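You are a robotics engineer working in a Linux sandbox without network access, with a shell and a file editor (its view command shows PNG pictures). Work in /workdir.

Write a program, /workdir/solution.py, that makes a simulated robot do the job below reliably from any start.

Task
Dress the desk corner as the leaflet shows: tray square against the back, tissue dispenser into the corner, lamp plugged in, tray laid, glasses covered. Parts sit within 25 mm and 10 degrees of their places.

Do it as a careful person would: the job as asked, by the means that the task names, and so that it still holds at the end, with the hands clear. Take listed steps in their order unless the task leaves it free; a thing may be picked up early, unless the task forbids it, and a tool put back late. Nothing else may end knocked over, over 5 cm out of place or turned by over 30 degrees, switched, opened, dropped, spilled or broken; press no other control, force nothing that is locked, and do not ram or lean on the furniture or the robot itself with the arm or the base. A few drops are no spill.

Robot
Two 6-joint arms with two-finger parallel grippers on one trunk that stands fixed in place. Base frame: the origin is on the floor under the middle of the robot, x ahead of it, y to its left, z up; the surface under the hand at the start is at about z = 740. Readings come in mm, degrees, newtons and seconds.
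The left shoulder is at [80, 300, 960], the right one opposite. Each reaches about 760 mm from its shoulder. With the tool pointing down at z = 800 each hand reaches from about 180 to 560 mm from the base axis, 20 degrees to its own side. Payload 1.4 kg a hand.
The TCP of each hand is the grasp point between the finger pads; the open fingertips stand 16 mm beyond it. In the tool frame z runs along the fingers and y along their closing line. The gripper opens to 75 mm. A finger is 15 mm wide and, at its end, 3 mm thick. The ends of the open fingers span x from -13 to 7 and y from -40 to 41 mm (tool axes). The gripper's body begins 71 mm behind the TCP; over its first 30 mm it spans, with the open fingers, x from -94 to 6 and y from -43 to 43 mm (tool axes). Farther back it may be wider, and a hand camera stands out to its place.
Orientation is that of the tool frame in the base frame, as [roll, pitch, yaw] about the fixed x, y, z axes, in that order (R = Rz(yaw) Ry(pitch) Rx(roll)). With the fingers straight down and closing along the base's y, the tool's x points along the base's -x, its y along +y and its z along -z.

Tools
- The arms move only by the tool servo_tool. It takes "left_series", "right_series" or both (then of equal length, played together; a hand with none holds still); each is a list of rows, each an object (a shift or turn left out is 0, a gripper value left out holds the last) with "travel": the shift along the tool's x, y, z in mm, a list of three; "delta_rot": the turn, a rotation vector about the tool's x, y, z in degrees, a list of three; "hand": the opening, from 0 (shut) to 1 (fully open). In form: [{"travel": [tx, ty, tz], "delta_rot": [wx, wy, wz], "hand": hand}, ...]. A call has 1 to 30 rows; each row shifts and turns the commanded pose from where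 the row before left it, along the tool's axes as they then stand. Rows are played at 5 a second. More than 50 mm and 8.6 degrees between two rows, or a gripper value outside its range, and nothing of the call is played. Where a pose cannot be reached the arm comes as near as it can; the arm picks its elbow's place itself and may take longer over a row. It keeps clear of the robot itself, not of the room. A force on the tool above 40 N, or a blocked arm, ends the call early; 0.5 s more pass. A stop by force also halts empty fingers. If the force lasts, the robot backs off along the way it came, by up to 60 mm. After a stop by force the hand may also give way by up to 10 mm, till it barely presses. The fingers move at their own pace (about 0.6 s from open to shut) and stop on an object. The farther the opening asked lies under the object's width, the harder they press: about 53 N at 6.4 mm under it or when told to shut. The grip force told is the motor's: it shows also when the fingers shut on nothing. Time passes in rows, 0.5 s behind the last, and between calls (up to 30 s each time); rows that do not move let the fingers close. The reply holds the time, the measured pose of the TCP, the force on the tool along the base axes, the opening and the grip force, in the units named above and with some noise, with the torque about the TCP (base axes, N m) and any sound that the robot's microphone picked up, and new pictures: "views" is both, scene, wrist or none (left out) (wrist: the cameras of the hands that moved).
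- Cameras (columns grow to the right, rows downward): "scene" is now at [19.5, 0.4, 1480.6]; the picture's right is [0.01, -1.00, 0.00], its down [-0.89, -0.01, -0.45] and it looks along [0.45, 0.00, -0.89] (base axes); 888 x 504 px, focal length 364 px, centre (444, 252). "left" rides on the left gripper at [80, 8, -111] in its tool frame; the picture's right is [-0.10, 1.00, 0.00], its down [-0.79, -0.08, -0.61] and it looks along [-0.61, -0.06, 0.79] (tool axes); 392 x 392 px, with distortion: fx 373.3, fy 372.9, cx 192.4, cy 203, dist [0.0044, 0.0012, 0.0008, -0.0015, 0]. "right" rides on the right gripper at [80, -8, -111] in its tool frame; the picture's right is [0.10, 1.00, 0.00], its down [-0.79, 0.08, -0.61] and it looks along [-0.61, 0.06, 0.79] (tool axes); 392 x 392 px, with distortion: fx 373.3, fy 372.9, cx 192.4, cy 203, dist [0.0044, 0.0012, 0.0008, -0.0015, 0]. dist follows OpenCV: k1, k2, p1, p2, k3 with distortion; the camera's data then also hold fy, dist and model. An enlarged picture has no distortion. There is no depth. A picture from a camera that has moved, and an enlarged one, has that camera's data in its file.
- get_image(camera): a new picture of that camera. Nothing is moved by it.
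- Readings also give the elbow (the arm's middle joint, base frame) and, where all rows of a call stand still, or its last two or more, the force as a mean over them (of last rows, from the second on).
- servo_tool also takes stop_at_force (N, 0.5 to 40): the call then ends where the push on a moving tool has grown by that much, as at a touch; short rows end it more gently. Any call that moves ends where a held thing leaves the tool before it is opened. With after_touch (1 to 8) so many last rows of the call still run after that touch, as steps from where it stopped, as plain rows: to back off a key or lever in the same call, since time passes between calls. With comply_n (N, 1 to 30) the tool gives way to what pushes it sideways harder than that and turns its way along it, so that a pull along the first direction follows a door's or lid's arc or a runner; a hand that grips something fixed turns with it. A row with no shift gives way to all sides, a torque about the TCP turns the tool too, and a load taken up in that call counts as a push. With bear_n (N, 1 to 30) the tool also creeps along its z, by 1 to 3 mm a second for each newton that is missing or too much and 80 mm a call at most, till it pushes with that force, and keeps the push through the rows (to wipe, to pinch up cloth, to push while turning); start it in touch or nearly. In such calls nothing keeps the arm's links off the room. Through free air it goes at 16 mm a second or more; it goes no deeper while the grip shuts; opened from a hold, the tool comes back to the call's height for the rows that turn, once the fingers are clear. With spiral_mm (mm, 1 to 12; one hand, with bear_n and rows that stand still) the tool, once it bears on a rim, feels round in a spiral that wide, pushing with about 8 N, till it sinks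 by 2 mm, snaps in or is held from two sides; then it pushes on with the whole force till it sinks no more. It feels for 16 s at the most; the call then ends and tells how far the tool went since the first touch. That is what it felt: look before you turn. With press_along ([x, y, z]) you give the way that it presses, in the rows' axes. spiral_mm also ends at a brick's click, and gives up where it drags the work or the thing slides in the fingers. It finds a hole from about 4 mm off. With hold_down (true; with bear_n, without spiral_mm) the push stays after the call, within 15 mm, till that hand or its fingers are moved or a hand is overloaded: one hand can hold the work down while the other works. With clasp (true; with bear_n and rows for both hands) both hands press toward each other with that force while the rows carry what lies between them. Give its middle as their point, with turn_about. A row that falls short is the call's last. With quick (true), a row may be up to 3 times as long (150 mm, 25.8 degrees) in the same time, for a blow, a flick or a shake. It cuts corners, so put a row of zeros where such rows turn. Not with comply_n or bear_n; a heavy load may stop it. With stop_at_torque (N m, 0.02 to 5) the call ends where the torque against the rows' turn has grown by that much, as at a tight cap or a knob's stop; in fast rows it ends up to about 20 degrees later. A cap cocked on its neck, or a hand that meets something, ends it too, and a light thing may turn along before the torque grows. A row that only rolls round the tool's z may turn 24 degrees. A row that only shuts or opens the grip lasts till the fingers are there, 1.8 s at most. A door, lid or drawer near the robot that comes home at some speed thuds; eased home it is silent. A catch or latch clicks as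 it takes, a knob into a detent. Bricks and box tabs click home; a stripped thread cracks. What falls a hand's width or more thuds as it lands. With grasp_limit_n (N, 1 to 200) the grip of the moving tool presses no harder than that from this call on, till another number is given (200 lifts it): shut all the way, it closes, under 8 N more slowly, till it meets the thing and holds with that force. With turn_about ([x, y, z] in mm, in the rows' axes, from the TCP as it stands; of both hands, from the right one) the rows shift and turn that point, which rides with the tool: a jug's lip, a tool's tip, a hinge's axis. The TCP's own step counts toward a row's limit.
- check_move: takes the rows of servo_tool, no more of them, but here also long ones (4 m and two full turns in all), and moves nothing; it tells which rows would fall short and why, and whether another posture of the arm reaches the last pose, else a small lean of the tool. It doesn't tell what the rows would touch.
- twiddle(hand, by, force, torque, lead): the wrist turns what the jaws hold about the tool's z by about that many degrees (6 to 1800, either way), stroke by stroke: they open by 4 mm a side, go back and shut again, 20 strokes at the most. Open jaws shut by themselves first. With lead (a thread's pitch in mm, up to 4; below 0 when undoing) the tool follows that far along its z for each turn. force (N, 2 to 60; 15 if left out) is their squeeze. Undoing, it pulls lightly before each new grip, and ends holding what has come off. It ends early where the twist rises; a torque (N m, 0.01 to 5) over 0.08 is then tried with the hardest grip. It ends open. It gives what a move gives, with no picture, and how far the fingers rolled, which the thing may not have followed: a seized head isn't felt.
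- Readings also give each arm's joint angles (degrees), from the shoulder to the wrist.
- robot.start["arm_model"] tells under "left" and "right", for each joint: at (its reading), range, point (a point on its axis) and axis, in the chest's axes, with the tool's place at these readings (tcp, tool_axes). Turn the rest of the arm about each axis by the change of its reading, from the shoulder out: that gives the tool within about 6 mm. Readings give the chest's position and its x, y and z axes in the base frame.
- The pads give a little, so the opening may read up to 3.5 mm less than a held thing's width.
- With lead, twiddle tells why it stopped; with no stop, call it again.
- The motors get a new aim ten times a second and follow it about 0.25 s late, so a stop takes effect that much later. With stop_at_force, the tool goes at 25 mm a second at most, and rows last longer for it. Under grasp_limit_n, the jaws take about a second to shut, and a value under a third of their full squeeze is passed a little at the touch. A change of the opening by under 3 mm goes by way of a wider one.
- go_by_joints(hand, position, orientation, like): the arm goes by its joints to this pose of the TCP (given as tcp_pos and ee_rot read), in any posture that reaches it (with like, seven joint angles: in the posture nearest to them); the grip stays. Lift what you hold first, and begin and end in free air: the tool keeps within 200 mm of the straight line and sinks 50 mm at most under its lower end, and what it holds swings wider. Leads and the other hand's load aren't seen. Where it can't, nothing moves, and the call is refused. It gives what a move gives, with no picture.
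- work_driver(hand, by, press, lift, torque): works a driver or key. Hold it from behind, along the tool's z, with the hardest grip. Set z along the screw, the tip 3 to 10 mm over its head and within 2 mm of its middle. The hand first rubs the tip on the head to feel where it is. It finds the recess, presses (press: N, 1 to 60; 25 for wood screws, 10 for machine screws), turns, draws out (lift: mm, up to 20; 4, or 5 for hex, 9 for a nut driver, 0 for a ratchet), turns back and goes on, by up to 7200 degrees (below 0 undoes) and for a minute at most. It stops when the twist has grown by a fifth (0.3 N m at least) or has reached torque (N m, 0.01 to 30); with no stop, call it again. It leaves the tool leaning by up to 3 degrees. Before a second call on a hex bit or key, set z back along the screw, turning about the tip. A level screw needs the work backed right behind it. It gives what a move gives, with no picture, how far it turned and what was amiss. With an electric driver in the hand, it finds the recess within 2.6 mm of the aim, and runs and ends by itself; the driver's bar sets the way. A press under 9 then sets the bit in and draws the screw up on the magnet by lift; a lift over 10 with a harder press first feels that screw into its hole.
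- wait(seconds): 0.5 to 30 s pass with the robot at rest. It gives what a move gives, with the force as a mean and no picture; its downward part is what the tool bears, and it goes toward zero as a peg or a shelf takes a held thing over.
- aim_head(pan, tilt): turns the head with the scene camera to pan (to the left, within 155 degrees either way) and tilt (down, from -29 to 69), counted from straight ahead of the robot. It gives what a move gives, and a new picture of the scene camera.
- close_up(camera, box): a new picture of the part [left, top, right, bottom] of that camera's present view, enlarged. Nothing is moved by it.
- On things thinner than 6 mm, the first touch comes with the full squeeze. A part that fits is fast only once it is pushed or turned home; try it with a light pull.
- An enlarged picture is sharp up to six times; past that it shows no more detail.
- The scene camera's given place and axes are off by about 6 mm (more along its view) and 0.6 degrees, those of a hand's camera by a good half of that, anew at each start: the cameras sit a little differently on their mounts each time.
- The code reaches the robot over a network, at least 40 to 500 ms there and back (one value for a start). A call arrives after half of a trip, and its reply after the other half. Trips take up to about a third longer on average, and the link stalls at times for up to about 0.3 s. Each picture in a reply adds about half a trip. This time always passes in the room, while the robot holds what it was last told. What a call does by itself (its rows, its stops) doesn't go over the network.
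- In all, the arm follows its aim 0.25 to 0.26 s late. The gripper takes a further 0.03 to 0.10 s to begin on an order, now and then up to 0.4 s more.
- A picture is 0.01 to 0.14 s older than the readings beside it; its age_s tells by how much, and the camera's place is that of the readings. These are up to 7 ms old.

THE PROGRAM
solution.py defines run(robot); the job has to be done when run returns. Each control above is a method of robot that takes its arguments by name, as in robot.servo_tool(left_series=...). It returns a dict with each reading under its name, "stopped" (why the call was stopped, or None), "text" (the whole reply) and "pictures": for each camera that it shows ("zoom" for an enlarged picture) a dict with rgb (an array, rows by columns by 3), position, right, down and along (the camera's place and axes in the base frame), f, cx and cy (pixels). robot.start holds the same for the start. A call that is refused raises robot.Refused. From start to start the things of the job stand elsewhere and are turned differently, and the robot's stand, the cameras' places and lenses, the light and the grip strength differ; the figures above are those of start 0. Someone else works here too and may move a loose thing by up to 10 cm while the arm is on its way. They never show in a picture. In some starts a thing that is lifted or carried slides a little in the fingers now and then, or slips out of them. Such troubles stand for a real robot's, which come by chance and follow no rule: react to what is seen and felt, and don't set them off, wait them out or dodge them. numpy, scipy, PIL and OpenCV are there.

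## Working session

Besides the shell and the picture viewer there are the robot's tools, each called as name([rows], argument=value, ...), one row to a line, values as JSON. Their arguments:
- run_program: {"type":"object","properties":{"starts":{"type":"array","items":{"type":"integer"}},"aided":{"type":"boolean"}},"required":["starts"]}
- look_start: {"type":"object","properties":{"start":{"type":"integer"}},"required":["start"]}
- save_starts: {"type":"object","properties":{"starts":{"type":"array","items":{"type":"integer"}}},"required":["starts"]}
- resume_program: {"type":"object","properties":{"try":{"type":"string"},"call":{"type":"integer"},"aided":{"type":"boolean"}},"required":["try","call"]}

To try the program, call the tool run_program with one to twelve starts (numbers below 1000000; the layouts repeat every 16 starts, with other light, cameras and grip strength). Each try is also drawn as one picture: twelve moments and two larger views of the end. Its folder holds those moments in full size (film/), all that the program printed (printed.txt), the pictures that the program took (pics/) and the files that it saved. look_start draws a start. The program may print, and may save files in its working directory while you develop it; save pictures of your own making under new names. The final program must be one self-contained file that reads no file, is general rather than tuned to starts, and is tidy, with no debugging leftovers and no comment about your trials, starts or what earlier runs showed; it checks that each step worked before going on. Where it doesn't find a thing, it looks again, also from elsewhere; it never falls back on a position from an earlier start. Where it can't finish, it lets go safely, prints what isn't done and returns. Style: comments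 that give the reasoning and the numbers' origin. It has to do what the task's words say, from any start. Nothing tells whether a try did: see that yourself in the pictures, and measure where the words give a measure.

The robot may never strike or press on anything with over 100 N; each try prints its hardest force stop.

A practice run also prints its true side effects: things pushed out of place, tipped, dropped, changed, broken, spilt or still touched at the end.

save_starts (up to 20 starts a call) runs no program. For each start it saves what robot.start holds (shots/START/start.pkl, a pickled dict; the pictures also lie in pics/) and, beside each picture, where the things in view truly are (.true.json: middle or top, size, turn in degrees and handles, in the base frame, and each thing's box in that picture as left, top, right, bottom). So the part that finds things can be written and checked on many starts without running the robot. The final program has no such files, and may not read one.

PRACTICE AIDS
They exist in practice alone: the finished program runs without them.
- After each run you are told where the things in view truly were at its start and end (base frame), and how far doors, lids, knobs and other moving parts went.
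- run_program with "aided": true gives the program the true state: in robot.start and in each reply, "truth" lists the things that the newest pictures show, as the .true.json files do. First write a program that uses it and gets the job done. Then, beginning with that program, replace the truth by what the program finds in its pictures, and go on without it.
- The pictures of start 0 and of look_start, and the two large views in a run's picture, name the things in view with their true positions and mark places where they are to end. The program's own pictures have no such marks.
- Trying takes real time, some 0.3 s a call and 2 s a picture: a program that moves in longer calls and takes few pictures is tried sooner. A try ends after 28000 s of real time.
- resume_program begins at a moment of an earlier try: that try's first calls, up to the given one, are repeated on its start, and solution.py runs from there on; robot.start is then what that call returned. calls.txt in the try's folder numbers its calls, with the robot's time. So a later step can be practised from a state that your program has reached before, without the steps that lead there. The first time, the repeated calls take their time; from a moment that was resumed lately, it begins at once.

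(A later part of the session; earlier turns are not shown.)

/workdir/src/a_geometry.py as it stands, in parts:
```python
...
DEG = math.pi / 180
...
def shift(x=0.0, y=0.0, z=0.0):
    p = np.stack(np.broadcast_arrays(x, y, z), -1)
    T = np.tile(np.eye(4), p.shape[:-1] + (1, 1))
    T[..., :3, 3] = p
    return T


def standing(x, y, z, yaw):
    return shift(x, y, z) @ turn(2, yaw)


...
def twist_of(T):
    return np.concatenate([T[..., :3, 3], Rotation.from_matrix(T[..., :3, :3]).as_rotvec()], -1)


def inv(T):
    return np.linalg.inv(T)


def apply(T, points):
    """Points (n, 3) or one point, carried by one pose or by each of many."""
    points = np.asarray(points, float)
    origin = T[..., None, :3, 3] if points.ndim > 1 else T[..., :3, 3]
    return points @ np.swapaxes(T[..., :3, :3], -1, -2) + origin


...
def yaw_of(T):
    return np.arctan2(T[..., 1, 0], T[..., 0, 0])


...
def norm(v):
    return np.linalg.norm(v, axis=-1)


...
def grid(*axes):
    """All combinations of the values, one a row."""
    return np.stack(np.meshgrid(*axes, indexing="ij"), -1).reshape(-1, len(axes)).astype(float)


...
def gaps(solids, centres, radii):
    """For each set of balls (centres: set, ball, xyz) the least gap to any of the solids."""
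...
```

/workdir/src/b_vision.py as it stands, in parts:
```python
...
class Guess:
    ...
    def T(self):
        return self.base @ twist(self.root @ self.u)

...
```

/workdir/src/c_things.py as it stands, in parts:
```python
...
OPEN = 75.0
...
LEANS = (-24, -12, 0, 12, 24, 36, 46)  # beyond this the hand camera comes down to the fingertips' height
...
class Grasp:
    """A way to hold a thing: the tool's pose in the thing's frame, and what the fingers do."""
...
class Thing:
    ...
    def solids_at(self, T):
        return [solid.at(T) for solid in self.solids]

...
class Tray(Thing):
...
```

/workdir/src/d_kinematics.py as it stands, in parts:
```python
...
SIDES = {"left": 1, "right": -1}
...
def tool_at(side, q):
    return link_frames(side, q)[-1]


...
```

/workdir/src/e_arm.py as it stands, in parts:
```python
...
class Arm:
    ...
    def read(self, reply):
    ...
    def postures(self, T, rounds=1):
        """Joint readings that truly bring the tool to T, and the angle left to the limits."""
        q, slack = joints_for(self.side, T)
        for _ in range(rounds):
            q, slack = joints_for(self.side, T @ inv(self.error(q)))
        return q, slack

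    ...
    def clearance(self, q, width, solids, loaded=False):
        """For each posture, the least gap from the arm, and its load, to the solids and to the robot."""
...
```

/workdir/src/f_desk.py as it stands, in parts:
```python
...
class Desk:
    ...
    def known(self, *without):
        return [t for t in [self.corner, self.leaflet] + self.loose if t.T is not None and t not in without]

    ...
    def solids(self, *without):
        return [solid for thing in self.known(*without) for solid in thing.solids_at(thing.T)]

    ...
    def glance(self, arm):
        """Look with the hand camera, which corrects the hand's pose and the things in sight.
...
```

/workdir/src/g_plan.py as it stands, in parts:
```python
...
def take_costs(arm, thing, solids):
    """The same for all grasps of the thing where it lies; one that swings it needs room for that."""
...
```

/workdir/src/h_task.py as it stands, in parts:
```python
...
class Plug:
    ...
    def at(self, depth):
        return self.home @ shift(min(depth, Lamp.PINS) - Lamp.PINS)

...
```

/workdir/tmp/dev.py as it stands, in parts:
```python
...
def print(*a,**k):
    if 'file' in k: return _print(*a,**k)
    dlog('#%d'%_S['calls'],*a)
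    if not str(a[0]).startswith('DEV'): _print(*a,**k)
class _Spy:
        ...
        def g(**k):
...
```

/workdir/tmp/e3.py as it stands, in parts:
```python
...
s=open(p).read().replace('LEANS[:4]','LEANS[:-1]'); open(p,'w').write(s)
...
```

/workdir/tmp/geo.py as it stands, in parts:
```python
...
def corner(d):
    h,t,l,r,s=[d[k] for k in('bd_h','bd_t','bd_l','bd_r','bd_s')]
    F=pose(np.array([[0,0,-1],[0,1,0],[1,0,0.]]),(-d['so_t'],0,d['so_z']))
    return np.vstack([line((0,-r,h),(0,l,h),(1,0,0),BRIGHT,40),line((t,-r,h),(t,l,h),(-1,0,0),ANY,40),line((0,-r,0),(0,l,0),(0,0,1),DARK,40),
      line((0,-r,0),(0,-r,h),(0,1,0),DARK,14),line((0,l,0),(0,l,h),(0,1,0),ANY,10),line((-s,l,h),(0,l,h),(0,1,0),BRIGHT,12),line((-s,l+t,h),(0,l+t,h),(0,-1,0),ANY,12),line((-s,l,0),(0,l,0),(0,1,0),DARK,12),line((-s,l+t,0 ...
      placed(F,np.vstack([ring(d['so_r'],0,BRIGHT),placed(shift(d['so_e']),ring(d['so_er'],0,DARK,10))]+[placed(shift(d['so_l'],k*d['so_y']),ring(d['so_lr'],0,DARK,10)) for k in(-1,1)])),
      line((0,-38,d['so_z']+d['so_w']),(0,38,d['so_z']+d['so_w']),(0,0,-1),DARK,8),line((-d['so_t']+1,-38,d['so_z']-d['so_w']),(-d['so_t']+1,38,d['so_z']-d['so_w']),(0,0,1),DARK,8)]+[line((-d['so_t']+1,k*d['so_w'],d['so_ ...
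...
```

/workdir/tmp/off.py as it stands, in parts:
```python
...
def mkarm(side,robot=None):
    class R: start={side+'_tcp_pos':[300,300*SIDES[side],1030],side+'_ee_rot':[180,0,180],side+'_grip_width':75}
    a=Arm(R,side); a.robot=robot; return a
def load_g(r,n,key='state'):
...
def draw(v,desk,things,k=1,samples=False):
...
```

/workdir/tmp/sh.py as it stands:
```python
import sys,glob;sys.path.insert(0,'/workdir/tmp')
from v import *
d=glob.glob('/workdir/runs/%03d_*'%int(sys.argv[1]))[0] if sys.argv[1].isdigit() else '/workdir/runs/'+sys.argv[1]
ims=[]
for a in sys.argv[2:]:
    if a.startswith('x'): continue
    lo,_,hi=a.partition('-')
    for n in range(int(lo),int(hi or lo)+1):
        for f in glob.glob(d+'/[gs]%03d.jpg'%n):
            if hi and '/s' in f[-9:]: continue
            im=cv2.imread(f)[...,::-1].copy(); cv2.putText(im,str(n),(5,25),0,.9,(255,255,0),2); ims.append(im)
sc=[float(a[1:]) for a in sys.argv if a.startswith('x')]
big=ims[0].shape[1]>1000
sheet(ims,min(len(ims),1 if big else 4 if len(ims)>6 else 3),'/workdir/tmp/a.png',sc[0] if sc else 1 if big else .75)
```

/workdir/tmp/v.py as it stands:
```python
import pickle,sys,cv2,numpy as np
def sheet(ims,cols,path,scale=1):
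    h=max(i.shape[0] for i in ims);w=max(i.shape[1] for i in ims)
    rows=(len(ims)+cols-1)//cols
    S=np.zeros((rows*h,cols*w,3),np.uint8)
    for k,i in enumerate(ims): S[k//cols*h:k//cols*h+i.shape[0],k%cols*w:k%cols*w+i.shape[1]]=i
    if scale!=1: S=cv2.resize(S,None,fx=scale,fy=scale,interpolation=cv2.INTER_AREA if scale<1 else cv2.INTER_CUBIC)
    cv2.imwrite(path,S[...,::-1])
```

```bash
cd /workdir; cat src/g_plan.py
```

```text
# ---------------------------------------------------------------------------
# Planning
# ---------------------------------------------------------------------------
LIFT = 35.0  # a load is raised this far straight up, which clears the tray's rim


def polar(side, T):
    """A pose as the arm finds it natural: azimuth, radius, height, and the hand's turn, lean and cant."""
    x, y, z = T[:3, 3] - (60, 300 * SIDES[side], 0)
    azimuth, cant = math.atan2(y, x), math.asin(T[2, 1])
    ahead, _, up = (turn(0, -cant) @ turn(2, -heading_of(T)) @ T)[:3, 2]
    return np.array([azimuth, math.hypot(x, y), z, wrap(heading_of(T) - azimuth), math.atan2(ahead, -up), cant])


def from_polar(side, c):
    azimuth, radius, z, turned, lean, cant = np.moveaxis(c, -1, 0)
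    return hand_pose(60 + radius * np.cos(azimuth), 300 * SIDES[side] + radius * np.sin(azimuth), z,
                     azimuth + turned, lean, cant)


def shortfall(value, wanted, scale):
    """A cost that grows with the square of what a value lacks."""
    return (np.maximum(wanted - value, 0) / scale) ** 2


def plan_route(arm, goal, solids):
    """Postures along a smooth arch from here to the goal: clear of everything, yet no higher than needed."""
    def margins(curves):
        q, slack = arm.postures(from_polar(arm.side, curves))
        return q, slack, arm.clearance(q.reshape(-1, 6), arm.width, solids, True).reshape(slack.shape)

    ends = np.array([polar(arm.side, arm.T), polar(arm.side, goal)])
    t, k = np.linspace(0, 1, 41), np.arange(8)
    bezier = np.array([math.comb(7, i) for i in k]) * t[:, None] ** k * (1 - t[:, None]) ** (7 - k)
    _, slack, gap = margins(ends)
    if slack[1] < -2 * SPARE or gap[1] < -4:
        raise Trouble(f"the {arm.side} arm can't get there")
    # Near its ends a route may be as tight as they are.
    least_gap = np.minimum(14, np.minimum(gap[0] + 60 * t, gap[1] + 60 * (1 - t)) - 2)
    least_slack = min(slack.min() - 0.5 * DEG, 2 * DEG)
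    unit_step = np.array([0.2 * DEG, 1, 1, 0.3 * DEG, 0.3 * DEG, 0.15 * DEG])

    def lacks(slack, gap, spare=0):
        return np.maximum(np.concatenate([least_gap - gap, (least_slack - slack) / DEG], -1) + spare, 0)

    def judge(controls):
        curves = bezier @ controls
        q, slack, gap = margins(curves)
        steps = np.abs(np.diff(q, axis=1)).max(-1)
        faults = lacks(slack, gap).sum(1) + np.maximum(steps - 25 * DEG, 0).sum(1) / DEG
        cost = shortfall(gap, 30, 5).mean(1) + shortfall(slack, 8 * DEG, 3 * DEG).mean(1) + steps.sum(1)
        if arm.held:  # a load is best kept low and upright
            cost += curves[..., 2].mean(1) / 25 + np.abs(curves[..., 4:] - ends[1, 4:]).sum(2).mean(1) / (8 * DEG)
        return cost + 100 * (faults > 0) + faults, faults

    def mends(control):
        """Gauss-Newton steps, from bold to timid, that bend an arch away from where it is too tight."""
        lack = lacks(*margins(bezier @ control + np.vstack([0 * unit_step, np.diag(unit_step)])[:, None])[1:], 2)
        J = (np.tile(bezier[:, 1:-1], (2, 1))[..., None] * (lack[1:] - lack[0]).T[:, None]).reshape(-1, 36)
        return [-np.linalg.solve(J.T @ J + damping * np.eye(36), J.T @ lack[0]).reshape(6, 6) * unit_step
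                for damping in (0.01, 0.1, 1)]

    controls = []
    for rise, back, lean in np.vstack([grid((0, 45, 100, 190), (-40, 0, 70, 150), [0]),
                                       grid((100, 190), (0, 70), [0.3])]):
        inner = ends + (0, -back, 0, 0, lean, 0)
        inner[:, 2] = ends[:, 2].max() + rise
        controls.append([ends[0], *np.repeat(inner, 3, 0), ends[1]])
    controls, random = np.array(controls), np.random.default_rng(0)
    for attempt in range(60):  # the best arches are bent till one is clear, and with a load a bit longer
        cost, faults = judge(controls)
        order = cost.argsort()
        if faults[order[0]] == 0 and attempt >= (6 if arm.held else 0):
            return arm.postures(from_polar(arm.side, bezier @ controls[order[0]]), 2)[0]
        controls = controls[order[np.arange(24) % 3]]
        bends = np.cumsum(random.normal(size=(21, 6, 6)), 1) * 35 * random.random((21, 1, 1)) ** 2 * unit_step
        bends[::2] = bends[::2, ::-1]
        bends[:9] = np.stack([mends(control) for control in controls[:3]], 1).reshape(9, 6, 6)
        controls[3:, 1:-1] += bends
        controls[:, :, 2] = np.maximum(controls[:, :, 2], ends[:, 2].min())
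    raise Trouble(f"no clear way for the {arm.side} arm")


def plan_approach(arm, T, point, solids):
    """A pose from which the open hand can go straight to T, and in which its camera shows the point."""
    behind = unit(np.cross(UP, T[:3, 1]))  # the way lies between the fingers, so they stay astride the thing
    slant, length = grid(np.arange(-20, 71, 10) * DEG, (30, 45, 70, 100)).T[..., None]
    offsets = length * (np.cos(slant) * UP + np.sin(slant) * behind)
    poses = shift(*np.moveaxis(offsets[:, None] * np.array([0.25, 0.5, 0.75, 1])[:, None], -1, 0)) @ T
    q, slack = arm.postures(poses)
    gap = arm.clearance(q.reshape(-1, 6), arm.width, solids).reshape(slack.shape)
    _, down, ahead = apply(inv(poses[:, -1] @ arm.mount), point).T
    cost = (shortfall(gap, 25, 6).max(1) + shortfall(slack, 6 * DEG, 2 * DEG).max(1) + shortfall(offsets[:, 2], 80, 25)
            + shortfall(np.arctan2(down, ahead), -13 * DEG, 4 * DEG))  # the picture ends 28 degrees above its middle
    return poses[cost.argmin(), -1]


def grasp_costs(arm, thing, grasps, places, solids, step=15 * DEG, swings=np.eye(4)):
    """What each grasp costs at each place, infinite if it can't be done, and the turn of a round thing for it."""
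    turns = np.arange(0, 2 * math.pi, step) if thing.period == 0 else np.zeros(1)
    poses = (places[:, None] @ turn(2, turns))[:, :, None] @ (swings @ np.array([grasp.T for grasp in grasps]))
    in_reach, costs = joints_for(arm.side, poses)[1] > -35 * DEG, np.full(poses.shape[:3], np.inf)
    openings = np.array([max(grasp.opening, grasp.size) for grasp in grasps])
    for opening in np.unique(openings):
        chosen = in_reach & (openings == opening)
        if chosen.any():
            q, slack = arm.postures(poses[chosen])
            if thing.lifted:
                slack = np.minimum(slack, joints_for(arm.side, shift(0, 0, LIFT) @ tool_at(arm.side, q))[1])
            gap = arm.clearance(q, opening, solids)
            cost = shortfall(gap, 22, 7) + shortfall(slack, 14 * DEG, 6 * DEG) + 0.3 * q[:, 5] ** 2
            costs[chosen] = np.where((gap > 0) & (slack > 0.5 * DEG), cost, np.inf)
    return costs.min(1) + [grasp.penalty + 2 * arm.mishaps[grasp] for grasp in grasps], turns[costs.argmin(1)]


def take_costs(arm, thing, solids):
    """The same for all grasps of the thing where it lies; one that swings it needs room for that."""
    swings = np.array([grasp.swing for grasp in thing.grasps])
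    costs, turns = grasp_costs(arm, thing, thing.grasps, thing.T[None], solids, swings=swings)
    askew = np.flatnonzero([grasp.skew for grasp in thing.grasps])
    for g in askew[costs[0, askew] < np.inf]:
        way = between(thing.T, thing.T @ swings[g], 4)[1:]
        costs[0, g] += np.inf if gaps(solids, apply(way, thing.skin), 0).min() < 5 else 0
    return costs[0], turns[0]


def stopovers(desk, thing, keep_out):
    """Poses in which the thing can stand free and in the scene camera's sight, and a cost for each."""
    places = desk.places(45, 55)
    places = places[(places[:, 0] > 230) & (norm((places - thing.T[:3, 3])[:, :2]) < 600)]
    places[:, 2] = desk.floor(places)
    yaws = np.arange(0, thing.period or 0.1, 30 * DEG) + yaw_of(thing.T)
    poses = standing(*places.T[..., None], yaws).reshape(-1, 4, 4)
    skins = apply(poses, thing.skin)
    gap = gaps(desk.solids(thing) + keep_out, skins, 0)
    seen = in_sight(HEAD, skins[:, ::4].reshape(-1, 3), desk.hulls(thing))
    free = (gap > 18) & (seen.reshape(len(poses), -1).mean(1) > 0.85)
    for home in thing.homes:  # nothing is to come to its place before its turn
        free &= norm((poses - home)[:, :2, 3]) > 45
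    for place in desk.uneven:
        free &= norm((poses - place)[:, :2, 3]) > 100
    if not free.any():
        raise Trouble(f"there is no free place for the {thing.name}")
    cost = shortfall(gap, FAR, 15) + norm((poses - thing.T)[:, :2, 3]) / 300 + (poses[:, 2, 3] > DESK_Z)
    return poses[free], cost[free]


class Move:
    """One arm takes a thing with a grasp and sets it down; the turns are those of a round thing."""

    def __init__(self, cost, arm, thing, grasp, take_turn, place, final):
        self.cost, self.arm, self.thing, self.grasp = cost, arm, thing, grasp
        self.take_turn, self.place, self.final = take_turn, place, final


def plan_move(desk, arms, thing, goals, keep_out=()):
    """The first move of the cheapest way to a goal, or aside if there are no goals; None if there is no way.

    Where no grasp suits both ends, the thing is set down on the way and taken anew, by either hand.
    """
    def best_move(arm, chosen, places, costs, turns, final):
        total = takes[arm][0][chosen] + costs
        k, g = np.unravel_index(total.argmin(), total.shape)
        return Move(total[k, g], arm, thing, thing.grasps[chosen[g]], takes[arm][1][chosen[g]],
                    places[k] @ turn(2, turns[k, g]), final)

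    hop, solids = 5.0, desk.solids(thing)  # hop: the cost of setting it down once more
    takes, arrivals, moves = {arm: take_costs(arm, thing, solids) for arm in arms}, {}, []
    for arm in arms if goals else ():
        costs, turns = grasp_costs(arm, thing, thing.grasps, np.array(goals), solids)
        costs[:, [not grasp.final for grasp in thing.grasps]] = np.inf
        arrivals[arm] = costs.min(0)
        moves.append(best_move(arm, np.arange(len(thing.grasps)), goals, costs, turns, True))
    if min([move.cost for move in moves], default=np.inf) > hop + 2:
        (places, extra), tables = stopovers(desk, thing, list(keep_out)), {}
        for arm in arms:
            penalties = [grasp.penalty for grasp in thing.grasps]
            rankings = [takes[arm][0], arrivals.get(arm, penalties), penalties]
            useful = np.unique([np.argsort(ranking)[:5] for ranking in rankings])
            tables[arm] = useful, *grasp_costs(arm, thing, [thing.grasps[g] for g in useful], places, solids, 30 * DEG)
        if goals:  # add what it costs to get on from each stopover, by one move or by two
            once = np.min([(costs + arrivals[arm][useful]).min(1) for arm, (useful, costs, _) in tables.items()], 0)
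            twice = np.min([(costs + (costs + (extra + once + hop)[:, None]).min(0)).min(1)
                            for _, costs, _ in tables.values()], 0)
            extra = extra + np.minimum(once, twice) + hop
        moves += [best_move(arm, useful, places, costs + extra[:, None], turns, False)
                  for arm, (useful, costs, turns) in tables.items()]
    return min((move for move in moves if move.cost < np.inf), key=lambda move: move.cost, default=None)


def plan_slide(desk):
    """Poses along which the tray can slide home, turning close by the back board, and what is in its way."""
    tray, corner = desk.tray, desk.corner.T
    start = inv(corner) @ tray.T
    (x, y), yaw = start[:2, 3], yaw_of(start)
    rim = rounded(133.5, 164, 24, 9, ANY, 15)[:, :3]
    beside = [t for t in desk.known(tray, desk.corner) if desk.floor(t.T[None, :3, 3])[0] == DESK_Z and t.T[2, 3] < 760]
    t, ways = np.linspace(0, 1, 31), []
    for turned in [a for a in (wrap(-yaw, math.pi) + k * math.pi for k in (-1, 0, 1)) if abs(a) < 115 * DEG]:
        for swerve in (0, -20, 20, -45, 45, -75, 75):
            yaws = yaw + turned * np.clip((t - 0.1) / 0.7, 0, 1)
            ys = np.interp(t, (0, 0.1, 0.35, 0.6, 0.85), (y, y, y / 2 + swerve, y / 2 + swerve, 0))
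            # It keeps 15 mm from the board while it turns, as it slews a little in the grip.
            limit = -apply(turn(2, yaws), rim)[..., 0].max(1) - np.interp(t, (0, 0.1, 0.85, 1), (0, 15, 15, 0))
            xs = np.minimum(np.interp(t, (0.1, 0.85), (x, -133.5)), limit)
            xs[0] = x
            poses = corner @ standing(xs, ys, 0, yaws)
            rims = apply(poses, rim)
            found = {thing: gaps(thing.solids_at(thing.T), rims, 0) for thing in beside}
            blockers = [thing for thing, gap in found.items() if gap.min() < min(10, gap[0] - 2)]
            cost = (10 * len(blockers) + sum(shortfall(gap.min(), 25, 10) for thing, gap in found.items()
                                             if thing not in blockers)
                    + 3 * (desk.dispenser in blockers) + abs(swerve) / 30 + abs(turned))
            ways.append((cost, poses, blockers))
    return min(ways, key=lambda way: way[0])[1:]
```

```bash
cd /workdir; python3 tmp/sh.py 051_start47 52 53 56 x0.7; grep -n "^27[01]\|^26[6-9]" runs/051_start47/calls.txt | cut -c1-300; python3 - <<'E'
import pickle
for n in (52,53):
    G=pickle.load(open('/workdir/runs/051_start47/g%03d.pkl'%n,'rb')); print([x for x in G['truth'] if 'tumb' in x['name']], {k:v for k,v in G['reply'].items() if 'right' in k and ('grip' in k or 'grasp' in k or 'force' in k)})
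E
```

```text
266:266 550.6 s servo_tool
267:267 551.7 s servo_tool
268:268 554.7 s servo_tool
269:269 556.8 s servo_tool
270:270 557.7 s servo_tool
271:271 564.6 s servo_tool
[{'name': 'small tumbler', 'centre': [404.0, -518.0, 781.0], 'size': [54.0, 53.0, 82.0], 'yaw': -113.0, 'tilt': 0, 'foot_top_z': [740.0, 822.0]}, {'name': 'small tumbler', 'centre': [443.0, -266.0, 781.0], 'size': [54.0, 53.0, 82.0], 'yaw': -171.0, 'tilt': 0, 'foot_top_z': [740.0, 822.0]}] {'right_wrist_force': [-1.8, 0.4, -0.2], 'right_mean force': [-2.1, 0.9, -0.11], 'right_grip_width': 74.9, 'right_grasp_force': 0.1}
[{'name': 'small tumbler', 'centre': [405.0, -518.0, 784.0], 'size': [54.0, 53.0, 82.0], 'yaw': -107.0, 'tilt': 0, 'foot_top_z': [743.0, 825.0]}, {'name': 'small tumbler', 'centre': [443.0, -266.0, 781.0], 'size': [54.0, 53.0, 82.0], 'yaw': -171.0, 'tilt': 0, 'foot_top_z': [740.0, 822.0]}] {'right_wrist_force': [1.1, -1.5, 0.6], 'right_mean force': [0.52, -0.66, -0.04], 'right_grip_width': 52.1, 'right_grasp_force': 13.1}
```

View /workdir/tmp/a.png

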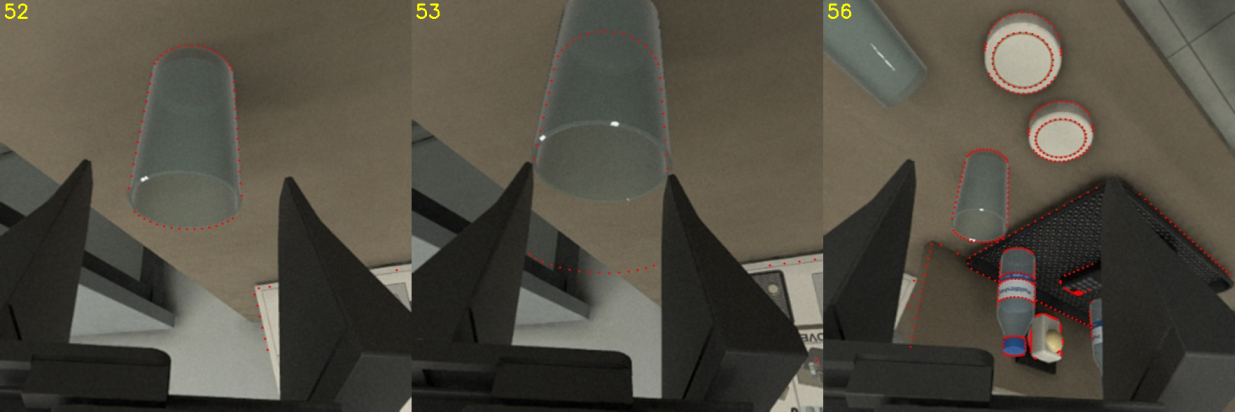

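```bash
cd /workdir; cat src/d_kinematics.py; sed -n '/^def hand_pose/,/^def /p' src/a_geometry.py; grep -n "remote\|rem" runs/051_start45/dev.txt | cut -c1-200 | tail -32 | head -16
```

```text
# ---------------------------------------------------------------------------
# The arms' kinematics and bulk
# ---------------------------------------------------------------------------
# Joints here: shoulder yaw, shoulder, elbow, wrist pitch, wrist yaw, roll.  Link lengths and
# ranges are those of robot.start["arm_model"], with the zero where the arm points straight up.
SIDES = {"left": 1, "right": -1}
UPPER_ARM, FOREARM, WRIST, TOOL = 264.0, np.array([-60.0, 0, 245]), 73.8, np.array([44.0, 0, 166.5])
ELBOW_STRAIGHT = math.atan2(-FOREARM[0], FOREARM[2])
SPARE = 2 * DEG  # kept clear of each joint's true limit
JOINT_LOW = np.array([-148, -88, 14, -88, -88, -118]) * DEG
JOINT_HIGH = np.array([148, 118, 175, 88, 88, 118]) * DEG
JOINT_AXES = (2, 1, 1, 1, 0, 2)
STIFFNESS = np.array([80, 80, 80, 10, 10, 10])  # N m a radian: torque readings against command offsets
NO_LOAD = np.zeros(3), np.zeros(3)  # a load is a force in the base frame and its point in the tool frame


def link_frames(side, q):
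    """Poses of the arm's foot, of its links and, last, of the tool."""
    q = np.moveaxis(np.asarray(q, float), -1, 0)
    frames = [shift(60, 300 * SIDES[side], 960)]
    for axis, angle, link in zip(JOINT_AXES, q,
                                 ((20, 0, 0), (0, 0, UPPER_ARM), FOREARM, (0, 0, WRIST), (0, 0, 0), TOOL)):
        frames.append(frames[-1] @ turn(axis, angle) @ shift(*link))
    return frames


def tool_at(side, q):
    return link_frames(side, q)[-1]


def joints_for(side, T):
    """Joint angles for tool poses, and the least angle left to a limit (below 0: out of reach)."""
    wrist = apply(T, -TOOL) - (60, 300 * SIDES[side], 960)
    yaw = np.arctan2(wrist[..., 1], wrist[..., 0])
    R = turn(2, -yaw) @ T
    pitch = np.arctan2(R[..., 0, 2], R[..., 2, 2]) % (2 * math.pi)
    out = norm(wrist[..., :2]) - 20 - WRIST * np.sin(pitch)
    up = wrist[..., 2] - WRIST * np.cos(pitch)
    fore = norm(FOREARM)
    cosine = (out ** 2 + up ** 2 - UPPER_ARM ** 2 - fore ** 2) / (2 * UPPER_ARM * fore)
    bend = np.arccos(np.clip(cosine, -1, 1))
    shoulder = np.arctan2(out, up) - np.arctan2(fore * np.sin(bend), UPPER_ARM + fore * np.cos(bend))
    elbow = bend + ELBOW_STRAIGHT
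    q = np.stack([yaw, shoulder, elbow, pitch - shoulder - elbow,
                  -np.arcsin(np.clip(R[..., 1, 2], -1, 1)), np.arctan2(R[..., 1, 0], R[..., 1, 1])], -1)
    # The last 10 degrees of the elbow add only 2 mm of reach, less than the readings are off.
    stretch = 0.7 * (bend - 10 * DEG) - 4 * np.maximum(np.abs(cosine) - 1, 0)
    return q, np.minimum(np.minimum(q - JOINT_LOW, JOINT_HIGH - q).min(-1), stretch)


# Balls (x, y, z, radius) in the tool frame.  A finger's y counts from its pad; its wedge shape
# was measured in hand camera pictures, the gripper's body is as the robot's data give it.
FINGER_BALLS = np.array([(3, 1.5, 13, 3), (-3, 1.5, 11, 3), (-10, 1.5, 7, 3), (2, 3, 1, 4), (-14, 2, 0, 3),
                         (2, 4, -12, 4.5), (-12, 3, -12, 4), (-26, 2, -12, 3), (-1, 8, -28, 8), (-20, 5, -28, 6),
                         (-40, 3, -28, 4), (-4, 12, -48, 11), (-28, 10, -48, 11), (-55, 8, -50, 9),
                         (-8, 18, -66, 14), (-44, 18, -70, 14), (-80, 18, -70, 14)])
BODY_BALLS = np.array([(x, y, -88, 18) for x in (-78, -44, -10) for y in (-27, 0, 27)]
                      + [(-44, 0, z, 35) for z in (-120, -145, -170)]
                      + [(x, 0, -140, 12) for x in (5, 30, 55, 75)])
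CAMERA_BALL = np.array([87, 8, -120, 20])
# Balls in the frames of the forearm (3) and of the wrist (4), whose motor stands out 95 mm ahead.
LINK_BALLS = {3: np.array([(0, 0, z, 42) for z in range(0, -250, -50)]),
              4: np.vstack([(0, 0, 0, 42), (0, 0, -37, 42), grid((-55, -78), (-16, 16), (-20, 16), [18])])}
# What each arm has to avoid of the robot: its body, the head's pole and the other arm, parked.
PARKED_BULK = {sign: box(0, 125, 300 * sign - 65, 300 * sign + 65, 860, 1280, 45) for sign in SIDES.values()}
ROBOT_PARTS = {side: [ROBOT_BODY, box(-90, 30, -50, 50, 860, 1550, 40), PARKED_BULK[-sign]]
               for side, sign in SIDES.items()}
# What the servo keeps the hand out of, as check_move tells it: the body and the arm's own shoulder.
SERVO_GUARDS = {side: [ROBOT_BODY, cylinder(70, 860, 1040).at(shift(60, 300 * sign))] for side, sign in SIDES.items()}


def hand_balls(side, width):
    finger = FINGER_BALLS + (0, width / 2, 0, 0)
    return np.vstack([finger, finger * (1, -1, 1, 1), BODY_BALLS, CAMERA_BALL * (1, SIDES[side], 1, 1)])


def joint_torques(frames, force, point):
    """Torque (N m) about each joint of a force at a point."""
    return np.stack([(np.cross(point - frame[..., :3, 3], force) * frame[..., :3, axis]).sum(-1) / 1000
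                     for frame, axis in zip(frames, JOINT_AXES)], -1)


def load_torques(frames, load):
    return joint_torques(frames, load[0], apply(frames[6], load[1]))


def gravity_torques(frames):
    """Torque of the links' weight; each weight is an estimate, borne by so many joints."""
    at = [frame[..., :3, 3] for frame in frames]
    links = [(11.8, (at[1] + at[2]) / 2, 2), (9.8, (at[2] + at[3]) / 2, 3), (8.3, at[4], 4),
             (6.9, apply(frames[5], 70 * UP), 5)]
    return sum(joint_torques(frames, -weight * UP, point) * (np.arange(6) < count) for weight, point, count in links)


# The true hand is not where the motors say.  The gap is modelled as small shifts (axes 0 to 2) and
# turns (3 to 5) in the link frames: (frame, axis, typical size).  The last six terms stand for what
# the others miss; they hold only near the posture in which they were seen.  SAG and GIVE are the
# unread turn of each joint for one N m of the arm's weight and of a load.  All of these come from
# comparing readings with hand camera poses.
ERROR_TERMS = [(0, 0, 8.5), (0, 1, 3.5), (0, 2, 2), (0, 3, 0.3 * DEG), (0, 4, 1 * DEG), (0, 5, 0.45 * DEG),
               (1, 2, 0.4), (1, 3, 0.2 * DEG), (1, 4, 0.4 * DEG), (2, 2, 0.6), (2, 4, 0.3 * DEG), (2, 5, 0.4 * DEG),
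               (3, 4, 1.8 * DEG), (4, 0, 1.2), (4, 3, 1.3 * DEG), (5, 5, 2.4 * DEG),
               *[(6, axis, 0.9) for axis in range(3)], *[(6, axis, 0.25 * DEG) for axis in range(3, 6)]]
FOOT_TERMS = [1, 2, 6]  # the foot's x, y and turn among an arm's errors, of which the first scales the sag
FOOT_SIZES = np.array([ERROR_TERMS[k - 1][2] for k in FOOT_TERMS])
SAG = np.array([0.053, 0.053, 0.144, 0.32, 0.3, 0.3]) * DEG
GIVE = np.array([0.17, 0.056, 0.056, 0.05, 0.05, 0.05]) * DEG


def error_rates(side, q, load):
    """The tool's twist for one typical size of each error term, and the twist from the sag."""
    frames = link_frames(side, q)
    back = inv(frames[6])
    seen_from_tool = [back @ frame for frame in frames]

    def rate(frame, axis):
        way, origin = seen_from_tool[frame][..., :3, axis % 3], seen_from_tool[frame][..., :3, 3]
        return np.concatenate([way, 0 * way] if axis < 3 else [np.cross(origin, way), way], -1)

    give = SAG * gravity_torques(frames) + GIVE * load_torques(frames, load)
    sag = sum(rate(joint, 3 + axis) * give[..., joint, None] for joint, axis in enumerate(JOINT_AXES))
    return np.stack([0.2 * sag] + [size * rate(frame, axis) for frame, axis, size in ERROR_TERMS], -1), sag
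def hand_pose(x, y, z, heading, lean, cant=0.0):
    """Fingers down, then leaned so that they point along the heading, and canted to its left."""
    return standing(x, y, z, heading) @ turn(0, cant) @ turn(1, math.pi - lean)


def heading_of(T):
31:#109 g021 l [303. 611. 805.] d [-0.3  0.1 -1.5] [-0.   0.2  0. ] n119 sh0.89 u2.0 lam:0.2/0.9/0.9(0,0,-0,0d tilt90) rem:-0.7/0.9/0.3(2,0,1,0d)
33:#115 g022 l [349. 612. 813.] d [ 0.3  0.3 -0. ] [-0.1  0.  -0.1] n38 sh0.95 u0.6 *lam:-0.1/0.9/0.9(2,-0,1,0d tilt90) rem:0.2/0.9/0.3(2,-0,1,0d)
45:#143 s028 tra(0,0,-0,0d) tis(0,-0,-0,0d) bot(-0,-1,0) bot(0,-1,1) lam(0,-0,-1,0d tilt90) cov(-0,-0,1) cov(0,0,1) rem(1,1,1,1d) tum(0,1,-0) tum(-0,0,-0)
55:#167 s033 tra(0,0,-0,0d) tis(0,-0,-0,0d) bot(-0,-1,0) bot(0,-1,1) lam(1,-0,-0,-0d tilt90) cov(-0,-0,1) cov(0,0,1) rem(1,1,1,1d) tum(0,1,-0) tum(-0,0,-0)
64:#196 s039 tra(0,0,-0,0d) tis(0,-0,-0,0d) bot(-0,-1,1) bot(0,-0,0) lam(1,-0,-0,-0d tilt90) cov(-0,-0,1) cov(0,0,1) rem(1,1,1,0d) tum(0,1,-0) tum(-0,0,-0)
73:#225 s045 tra(3,0,-0,0d) tis(0,-0,-0,0d) bot(0,-1,0) bot(0,-0,0) lam(1,-0,-0,-0d tilt90) cov(0,-0,1) cov(0,0,1) rem(1,1,1,0d) tum(0,0,-0) tum(-0,0,-0)
74:#225 DEV move left remote 31.6 [375.6 655.  740. ] False 582
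75:#229 g046 l [564. 669. 795.] d [-0.4 -0.  -0.2] [-0.  0.  0.] n38 sh0.00 u0.0 rem:-0.7/0.0/0.4X(3,97,1,0d)
77:#229 the remote is not where it was
79:#239 s047 tra(3,0,-0,0d) tis(0,-0,-0,0d) bot(0,-1,0) bot(0,-0,0) lam(1,-0,-0,-0d tilt90) cov(0,-0,1) cov(0,0,1) remMISSING tum(0,0,-0) tum(-0,0,-0)
81:#242 seek 1 0.2s rem?(1,-1,0,0d)
82:#245 g049 l [590. 302. 949.] d [0.1 0.  0.3] [ 0.   0.2 -0.1] n98 sh0.81 u0.7 rem:1.0/0.8/1.0(-1,3,1,0d)
83:#245 seek 2 0.4s rem!(0,1,1,0d)
84:#245 no way was found to bring the remote
85:#254 s050 tra(3,0,-0,0d) tis(0,-0,-0,0d) bot(0,-1,0) bot(0,-0,0) lam(1,-0,-0,-0d tilt90) cov(-0,-0,1) cov(0,0,1) rem(0,1,1,0d) tum(0,1,-0) tum(-0,0,-0)
86:#254 no way was found to bring the remote
```

```bash
cd /workdir/tmp; cat > w.py <<'E'
from off import *
d,a,G=load_g('051_start45',49,'after')
R=d.remote; print(R.T[:3,3],yaw_of(R.T)/DEG,d.corner.T[:3,3]); solids=d.solids(R)
res=[]
P=grid((0,30,55,68,78,84,-30,-55,-68,-78,-84),(0,180),range(-30,61,10),range(-30,31,10),range(-40,41,10))
gs=[Grasp((x,0,0),h,l,42,OPEN if sk else 52,cant=c,skew=sk) for x,h,l,c,sk in P]
poses=R.T@np.array([g.swing@g.T for g in gs])
q,slack=a.postures(poses); ok=slack>-3*DEG
gap=np.full(len(P),-99.); 
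for sk,op in ((P[:,4]==0,52),(P[:,4]!=0,OPEN)):
    m=ok&sk; gap[m]=a.clearance(q[m],op,solids)
for k in np.argsort(-np.minimum(gap,slack/DEG*2))[:25]: print(P[k],'gap %.0f slack %.1f'%(gap[k],slack[k]/DEG),(q[k]/DEG).round())
c,_=take_costs(a,R,solids); print(np.sort(c)[:5])
v,S=d.glance(a); cv2.imwrite('a.png',draw(v,d,d.known(),1.5)[...,::-1])
E
python3 w.py
```

```text
[573.89 508.06 740.01] -78.85953368107843 [510.32  89.92 739.9 ]
[-84. 180. -20. -10.  40.] gap 34 slack 15.8 [  40.   72.   48.   48.   18. -102.]
[-84. 180. -30. -10.  40.] gap 31 slack 17.8 [  42.   73.   50.   44.   28. -100.]
[-78. 180. -30. -10.  40.] gap 31 slack 17.2 [  42.   72.   52.   43.   28. -101.]
[-78. 180. -20. -10.  40.] gap 30 slack 15.2 [  39.   71.   50.   47.   18. -103.]
[-84. 180. -10. -10.  40.] gap 38 slack 13.3 [  37.   72.   43.   55.    7. -105.]
[-68. 180. -20. -10.  40.] gap 26 slack 14.2 [  38.   69.   53.   45.   17. -104.]
[-78. 180. -10. -10.  40.] gap 32 slack 12.7 [  36.   71.   45.   53.    7. -105.]
[-68. 180. -30. -10.  40.] gap 25 slack 16.2 [  41.   70.   56.   40.   28. -102.]
[-84. 180. -30. -20.  30.] gap 23 slack 20.5 [ 43.  72.  53.  38.  31. -88.]
[-84.   0.  50.  30.  20.] gap 23 slack 12.4 [ 42.  67.  58.  39.  54. 106.]
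[-78.   0.  50.  30.  20.] gap 23 slack 13.3 [ 41.  66.  60.  37.  54. 105.]
[-68. 180. -10. -10.  40.] gap 22 slack 11.7 [  35.   70.   48.   52.    7. -106.]
[-84. 180. -10. -20.  40.] gap 22 slack 13.4 [  36.   61.   67.   32.    5. -105.]
[-55. 180. -10. -10.  30.] gap 20 slack 12.4 [ 35.  73.  42.  56.   9. -97.]
[-84. 180.   0. -20.  40.] gap 22 slack 10.2 [  32.   62.   62.   39.   -6. -108.]
[-84. 180.  10. -20.  30.] gap 20 slack 17.4 [  30.   64.   56.   44.  -13. -101.]
[-84.   0.  40.  20.  20.] gap 20 slack 15.4 [39. 71. 46. 51. 42. 99.]
[-78. 180. -10. -20.  40.] gap 19 slack 12.8 [  35.   60.   68.   31.    4. -105.]
[-84. 180. -30. -30.  20.] gap 18 slack 21.1 [ 44.  72.  54.  33.  36. -77.]
[-55. 180. -20. -10.  40.] gap 18 slack 12.9 [  37.   67.   57.   43.   17. -105.]
[-84. 180.   0. -20.  30.] gap 18 slack 20.9 [ 34.  63.  60.  39.  -2. -97.]
[-68.   0.  50.  20.  20.] gap 18 slack 11.7 [ 40.  75.  40.  56.  52. 103.]
[-84.   0.  50.  20.  30.] gap 18 slack 24.1 [41. 67. 58. 36. 50. 89.]
[-78. 180. -30. -20.  30.] gap 17 slack 22.1 [ 42.  71.  55.  37.  30. -89.]
[-68. 180. -10. -10.  30.] gap 28 slack 8.6 [ 36.  76.  36.  59.   9. -96.]
[inf inf inf inf inf]
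```

View /workdir/tmp/a.png

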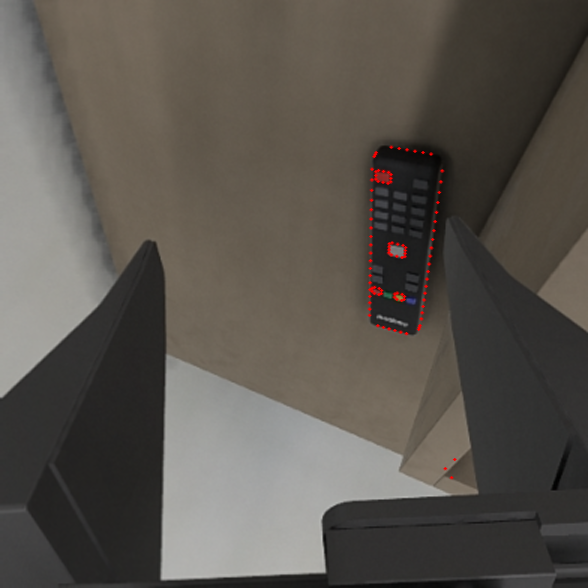

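```bash
cd /workdir/tmp; cat > tmove.py <<'E'
from off import *
from multiprocessing import Pool
import re
def states():
    out={}
    for r in sorted(glob.glob('/workdir/runs/05[01]_*')+glob.glob('/workdir/runs/03[167]_*')):
        lay=int(r.split('start')[1])%16; L=open(r+'/dev.txt').read().splitlines()
        if lay in out or 'dressed' not in ''.join(L[-3:]) and lay!=13: continue
        seen=[]; got=[]
        for i,l in enumerate(L):
            m=re.match(r'#\d+ DEV move (\w+) ([a-z ]+?) [\d.]+ \[',l)
            if not m: continue
            g=next((x for x in L[i:] if re.match(r'#\d+ g\d',x)),None)
            if g: got.append((r.split('/')[-1],int(g.split()[1][1:]),m.group(2)))
        out[lay]=got
    return out
def one(job):
    lay,(run,n,name)=job
    d,a,G=load_g(run,n); arms=[mkarm(s) for s in SIDES]
    t=min((t for t in d.loose if t.name==name and t.T is not None),key=lambda t:norm((t.T-a.T)[:2,3]))
    T0=t.T; bad=[]; tot=0
    for ang in np.arange(0,360,30)*DEG:
        t.T=shift(92*np.cos(ang),92*np.sin(ang))@T0
        sk=apply(t.T,t.skin); loc=apply(inv(d.corner.T),sk)
        if gaps(d.solids(t)+[Tray.bulk.at(d.tray.T)],sk[None],0)[0]<5 or loc[:,0].min()<-370 or loc[:,1].max()>778 or loc[:,1].min()<-660: continue
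        tot+=1
        c=min(take_costs(arm,t,d.solids(t))[0].min() for arm in arms)
        if not c<np.inf: bad.append(t.T.copy())
    return lay,run,n,name,tot,bad
if __name__=='__main__':
    S=states(); jobs=[(lay,j) for lay in sorted(S) for j in S[lay] if len(sys.argv)<2 or j[2] in sys.argv[1:]]
    with Pool(2) as P: R=P.map(one,jobs)
    pickle.dump(R,open('tmove.pkl','wb'))
    for name in sorted({r[3] for r in R}):
        rr=[r for r in R if r[3]==name]; print(name,sum(len(r[5]) for r in rr),'/',sum(r[4] for r in rr))
        for r in rr:
            if r[5]: print('   ',r[0],r[1],r[2],*['(%.0f,%.0f,%.0f)'%(*T[:2,3],yaw_of(T)/DEG) for T in r[5]],'of',r[4])
E
time OMP_NUM_THREADS=1 python3 tmove.py
```

```text
bottle 0 / 209
cover 1 / 267
    11 036_start27 76 (179,-329,123) of 9
lamp 10 / 165
    2 031_start18 14 (499,399,-2) of 5
    2 031_start18 29 (433,367,29) of 5
    4 031_start20 25 (302,613,1) (428,647,1) of 10
    5 031_start21 30 (431,441,23) (431,349,23) of 8
    11 036_start27 20 (172,384,-25) of 8
    12 050_start28 40 (388,423,31) of 11
    13 037_start29 20 (400,533,0) of 11
    15 037_start31 19 (409,407,-1) of 7
remote 8 / 229
    13 037_start29 46 (671,602,-79) (658,648,-79) (625,682,-79) (579,694,-79) (658,556,-79) of 10
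    13 037_start29 48 (613,614,-72) (601,660,-72) (567,694,-72) of 9
tissue dispenser 0 / 29
tumbler 0 / 295
real	0m31.455s
user	0m58.605s
sys	0m0.213s
```

```bash
cd /workdir/tmp; cat > w.py <<'E'
from off import *
R=pickle.load(open('tmove.pkl','rb'))
R.append((13,'051_start45',49,'remote',1,[standing(574,508,740,-79*DEG),standing(574,520,740,-79*DEG)]))
sets={'lamp':{
 'narrow':[Grasp((0,0,42),h,l,42,50,cant=c) for h in (0,180) for l in LEANS[:-1] for c in (0,)],
 'cant':[Grasp((0,0,50),h,l,42,52,cant=c) for h in (0,180) for l in LEANS[:-1] for c in (-10,10)],
 'top':[Grasp((0,0,62),h,l,28,42) for h in (90,-90) for l in LEANS[:-1]],
 'skew':[Grasp((0,0,50),h,l,42,OPEN,skew=s) for h in (0,180) for l in LEANS[:-1] for s in (-25,25)]},
 'remote':{
 'allleans':[Grasp((x,0,0),h,l,42,OPEN,cant=c,skew=s) for x in (0,-68,68) for h in (0,180) for l in LEANS for c in (0,-10,10) for s in (-30,30)],
 'x80':[Grasp((x,0,0),h,l,42,OPEN,cant=c,skew=s) for x in (-78,78) for h in (0,180) for l in LEANS for c in (0,-10,10) for s in (-30,30)],
 'c20':[Grasp((x,0,0),h,l,42,OPEN,cant=c,skew=s) for x in (-68,68) for h in (0,180) for l in LEANS for c in (-20,20) for s in (-30,30)],
 's15':[Grasp((x,0,0),h,l,42,OPEN,cant=c,skew=s) for x in (-78,78) for h in (0,180) for l in LEANS for c in (0,-10,10,-20,20) for s in (-15,15)],
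 'c20s0':[Grasp((x,0,0),h,l,42,62,cant=c) for x in (-78,78) for h in (0,180) for l in LEANS for c in (-10,10,-20,20)],
 'c30s0':[Grasp((x,0,0),h,l,42,62,cant=c) for x in (-78,78) for h in (0,180) for l in LEANS for c in (-30,30)]},
 'cover':{'cant':[Grasp((0,0,0),0,l,60,OPEN,cant=c) for l in LEANS for c in (-8,8)]}}
for lay,run,n,name,tot,bad in R:
    for T in bad:
        d,a,G=load_g(run,n); arms=[mkarm(s) for s in SIDES]
        t=min((t for t in d.loose if t.name==name and t.T is not None),key=lambda t:norm((t.T-T)[:2,3])); t.T=T
        out=[]
        for k,gs in sets[name].items():
            t.grasps=gs; c=min(take_costs(arm,t,d.solids(t))[0].min() for arm in arms); out.append('%s %.0f'%(k,c))
        near=min(((gaps(u.solids_at(u.T),apply(T,t.skin)[None],0)[0],u.name) for u in d.known(t)))
        print(lay,name,T[:2,3].round(),round(yaw_of(T)/DEG),'near %.0f %s |'%near,*out)
E
python3 w.py
```

```text
2 lamp [499. 399.] -2 near 30 desk corner | narrow inf cant 5 top 1 skew inf
2 lamp [433. 367.] 29 near 15 tissue dispenser | narrow inf cant 9 top 1 skew inf
4 lamp [302. 613.] 1 near 14 tissue dispenser | narrow 9 cant 7 top 0 skew inf
4 lamp [428. 647.] 1 near 27 desk corner | narrow inf cant 8 top 0 skew inf
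5 lamp [431. 441.] 23 near 19 desk corner | narrow inf cant 4 top 1 skew 4
5 lamp [431. 349.] 23 near 7 desk corner | narrow inf cant inf top 1 skew inf
11 lamp [172. 384.] -25 near 40 bottle | narrow inf cant inf top inf skew 7
11 cover [ 179. -329.] 123 near 32 cover | cant 8
12 lamp [388. 423.] 31 near 23 tissue dispenser | narrow inf cant 4 top 1 skew 6
13 lamp [400. 533.] 0 near 11 desk corner | narrow inf cant inf top 0 skew inf
13 remote [671. 602.] -79 near 40 bottle | allleans inf x80 inf c20 2 s15 inf c20s0 inf c30s0 inf
13 remote [658. 648.] -79 near 40 bottle | allleans inf x80 inf c20 7 s15 inf c20s0 inf c30s0 inf
13 remote [625. 682.] -79 near 40 bottle | allleans 6 x80 7 c20 2 s15 9 c20s0 inf c30s0 1
13 remote [579. 694.] -79 near 40 bottle | allleans 1 x80 inf c20 1 s15 4 c20s0 2 c30s0 1
13 remote [658. 556.] -79 near 40 bottle | allleans 3 x80 3 c20 1 s15 2 c20s0 inf c30s0 1
13 remote [613. 614.] -72 near 40 bottle | allleans 1 x80 1 c20 1 s15 1 c20s0 inf c30s0 1
13 remote [601. 660.] -72 near 40 bottle | allleans 4 x80 9 c20 1 s15 3 c20s0 inf c30s0 1
13 remote [567. 694.] -72 near 40 bottle | allleans 1 x80 4 c20 1 s15 1 c20s0 3 c30s0 1
15 lamp [409. 407.] -1 near 6 tissue dispenser | narrow inf cant inf top 0 skew inf
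13 remote [574. 508.] -79 near 24 desk corner | allleans 1 x80 2 c20 4 s15 3 c20s0 3 c30s0 8
13 remote [574. 520.] -79 near 26 desk corner | allleans 3 x80 5 c20 1 s15 2 c20s0 4 c30s0 6
```

```bash
cd /workdir/tmp; cat > w.py <<'E'
from off import *
import re
for n in (50,51): 
    G=pickle.load(open('/workdir/runs/051_start48/g%03d.pkl'%n,'rb')); print([x['centre'] for x in G['truth'] if 'hands' in x['name']])
G=pickle.load(open('/workdir/runs/051_start48/s052.pkl','rb')); print([(x['centre'],x['yaw']) for x in G['truth'] if 'hands' in x['name']])
M=pickle.load(open('/workdir/runs/051_start48/mov.pkl','rb'))
for m in M:
    if m['n']==263: print(tool_at('left',m['c'])[:14:2,:3,3].round(),tool_at('left',m['q'])[:3,3])
os_=__import__('os')
for r in sorted(glob.glob('/workdir/runs/05[01]_*')+glob.glob('/workdir/runs/03[167]_*')):
    L=open(r+'/dev.txt').read().splitlines(); prev=None; k=0
    for l in L:
        if 'DEV took' in l: prev=None; k=0
        m=re.match(r'#\d+ g(\d+) .*\*(\w+):(\S+)',l)
        if not m or m.group(2)=='tra': continue
        G=pickle.load(open(r+'/g%s.pkl'%m.group(1),'rb')); A=G['arm']; k+=1
        T0=G['state'][A['held']+2][1]; T1=G['after'][A['held']+2][1]
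        if T1 is None: continue
        dz=(T1-T0)[2,3]; ang=norm(twist_of(inv(T0)@T1)[3:])/DEG
        share=float(m.group(3).split('/')[1])
        if abs(dz)>5.5 or ang>9 or share<0.55: print(r.split('/')[-1],'g'+m.group(1),'look',k,m.group(2),'dz %.0f ang %.0f'%(dz,ang),m.group(3))
E
python3 w.py
```

```text
[[337.0, 576.0, 749.0]]
[[338.0, 576.0, 782.0]]
[([335.0, 557.0, 749.0], 107.0), ([335.0, 557.0, 749.0], 107.0), ([335.0, 557.0, 749.0], 107.0), ([335.0, 557.0, 749.0], 107.0)]
[[364. 579. 803.]
 [358. 574. 812.]
 [352. 568. 822.]
 [344. 562. 833.]
 [337. 556. 845.]
 [328. 550. 857.]
 [318. 542. 871.]] [327.9 549.  856.8]
031_start18 g041 look 2 bot dz -8 ang 1 -0.4/0.9/0.9(-1,-2,-0
031_start18 g067 look 1 tum dz -28 ang 5 0.9/0.9/0.7(-1,-4,2
036_start22 g078 look 2 rem dz -6 ang 0 0.7/0.8/0.9(6,0,-2,-0d)
036_start25 g075 look 2 rem dz -6 ang 1 0.8/0.8/0.8(1,0,-1,1d)
037_start29 g050 look 1 rem dz 0 ang 0 0.0/0.4/0.9X(1,-0,2,7d)
037_start29 g051 look 2 rem dz -0 ang 0 -0.1/0.4/0.9X(3,-1,2,7d
037_start36 g057 look 2 rem dz -10 ang 2 0.9/0.9/0.8(1,-3,-1,-0d
051_start41 g057 look 1 bot dz 6 ang 1 0.2/0.9/0.4(-1,1,1)
051_start47 g053 look 1 tum dz 0 ang 0 0.6/0.5/0.8X(0,-3,32)
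051_start48 g026 look 2 lam dz -6 ang 0 0.3/0.9/0.9(1,-1,0,0d
051_start48 g046 look 2 bot dz -8 ang 2 -0.2/0.9/0.9(-0,-0,-1
```

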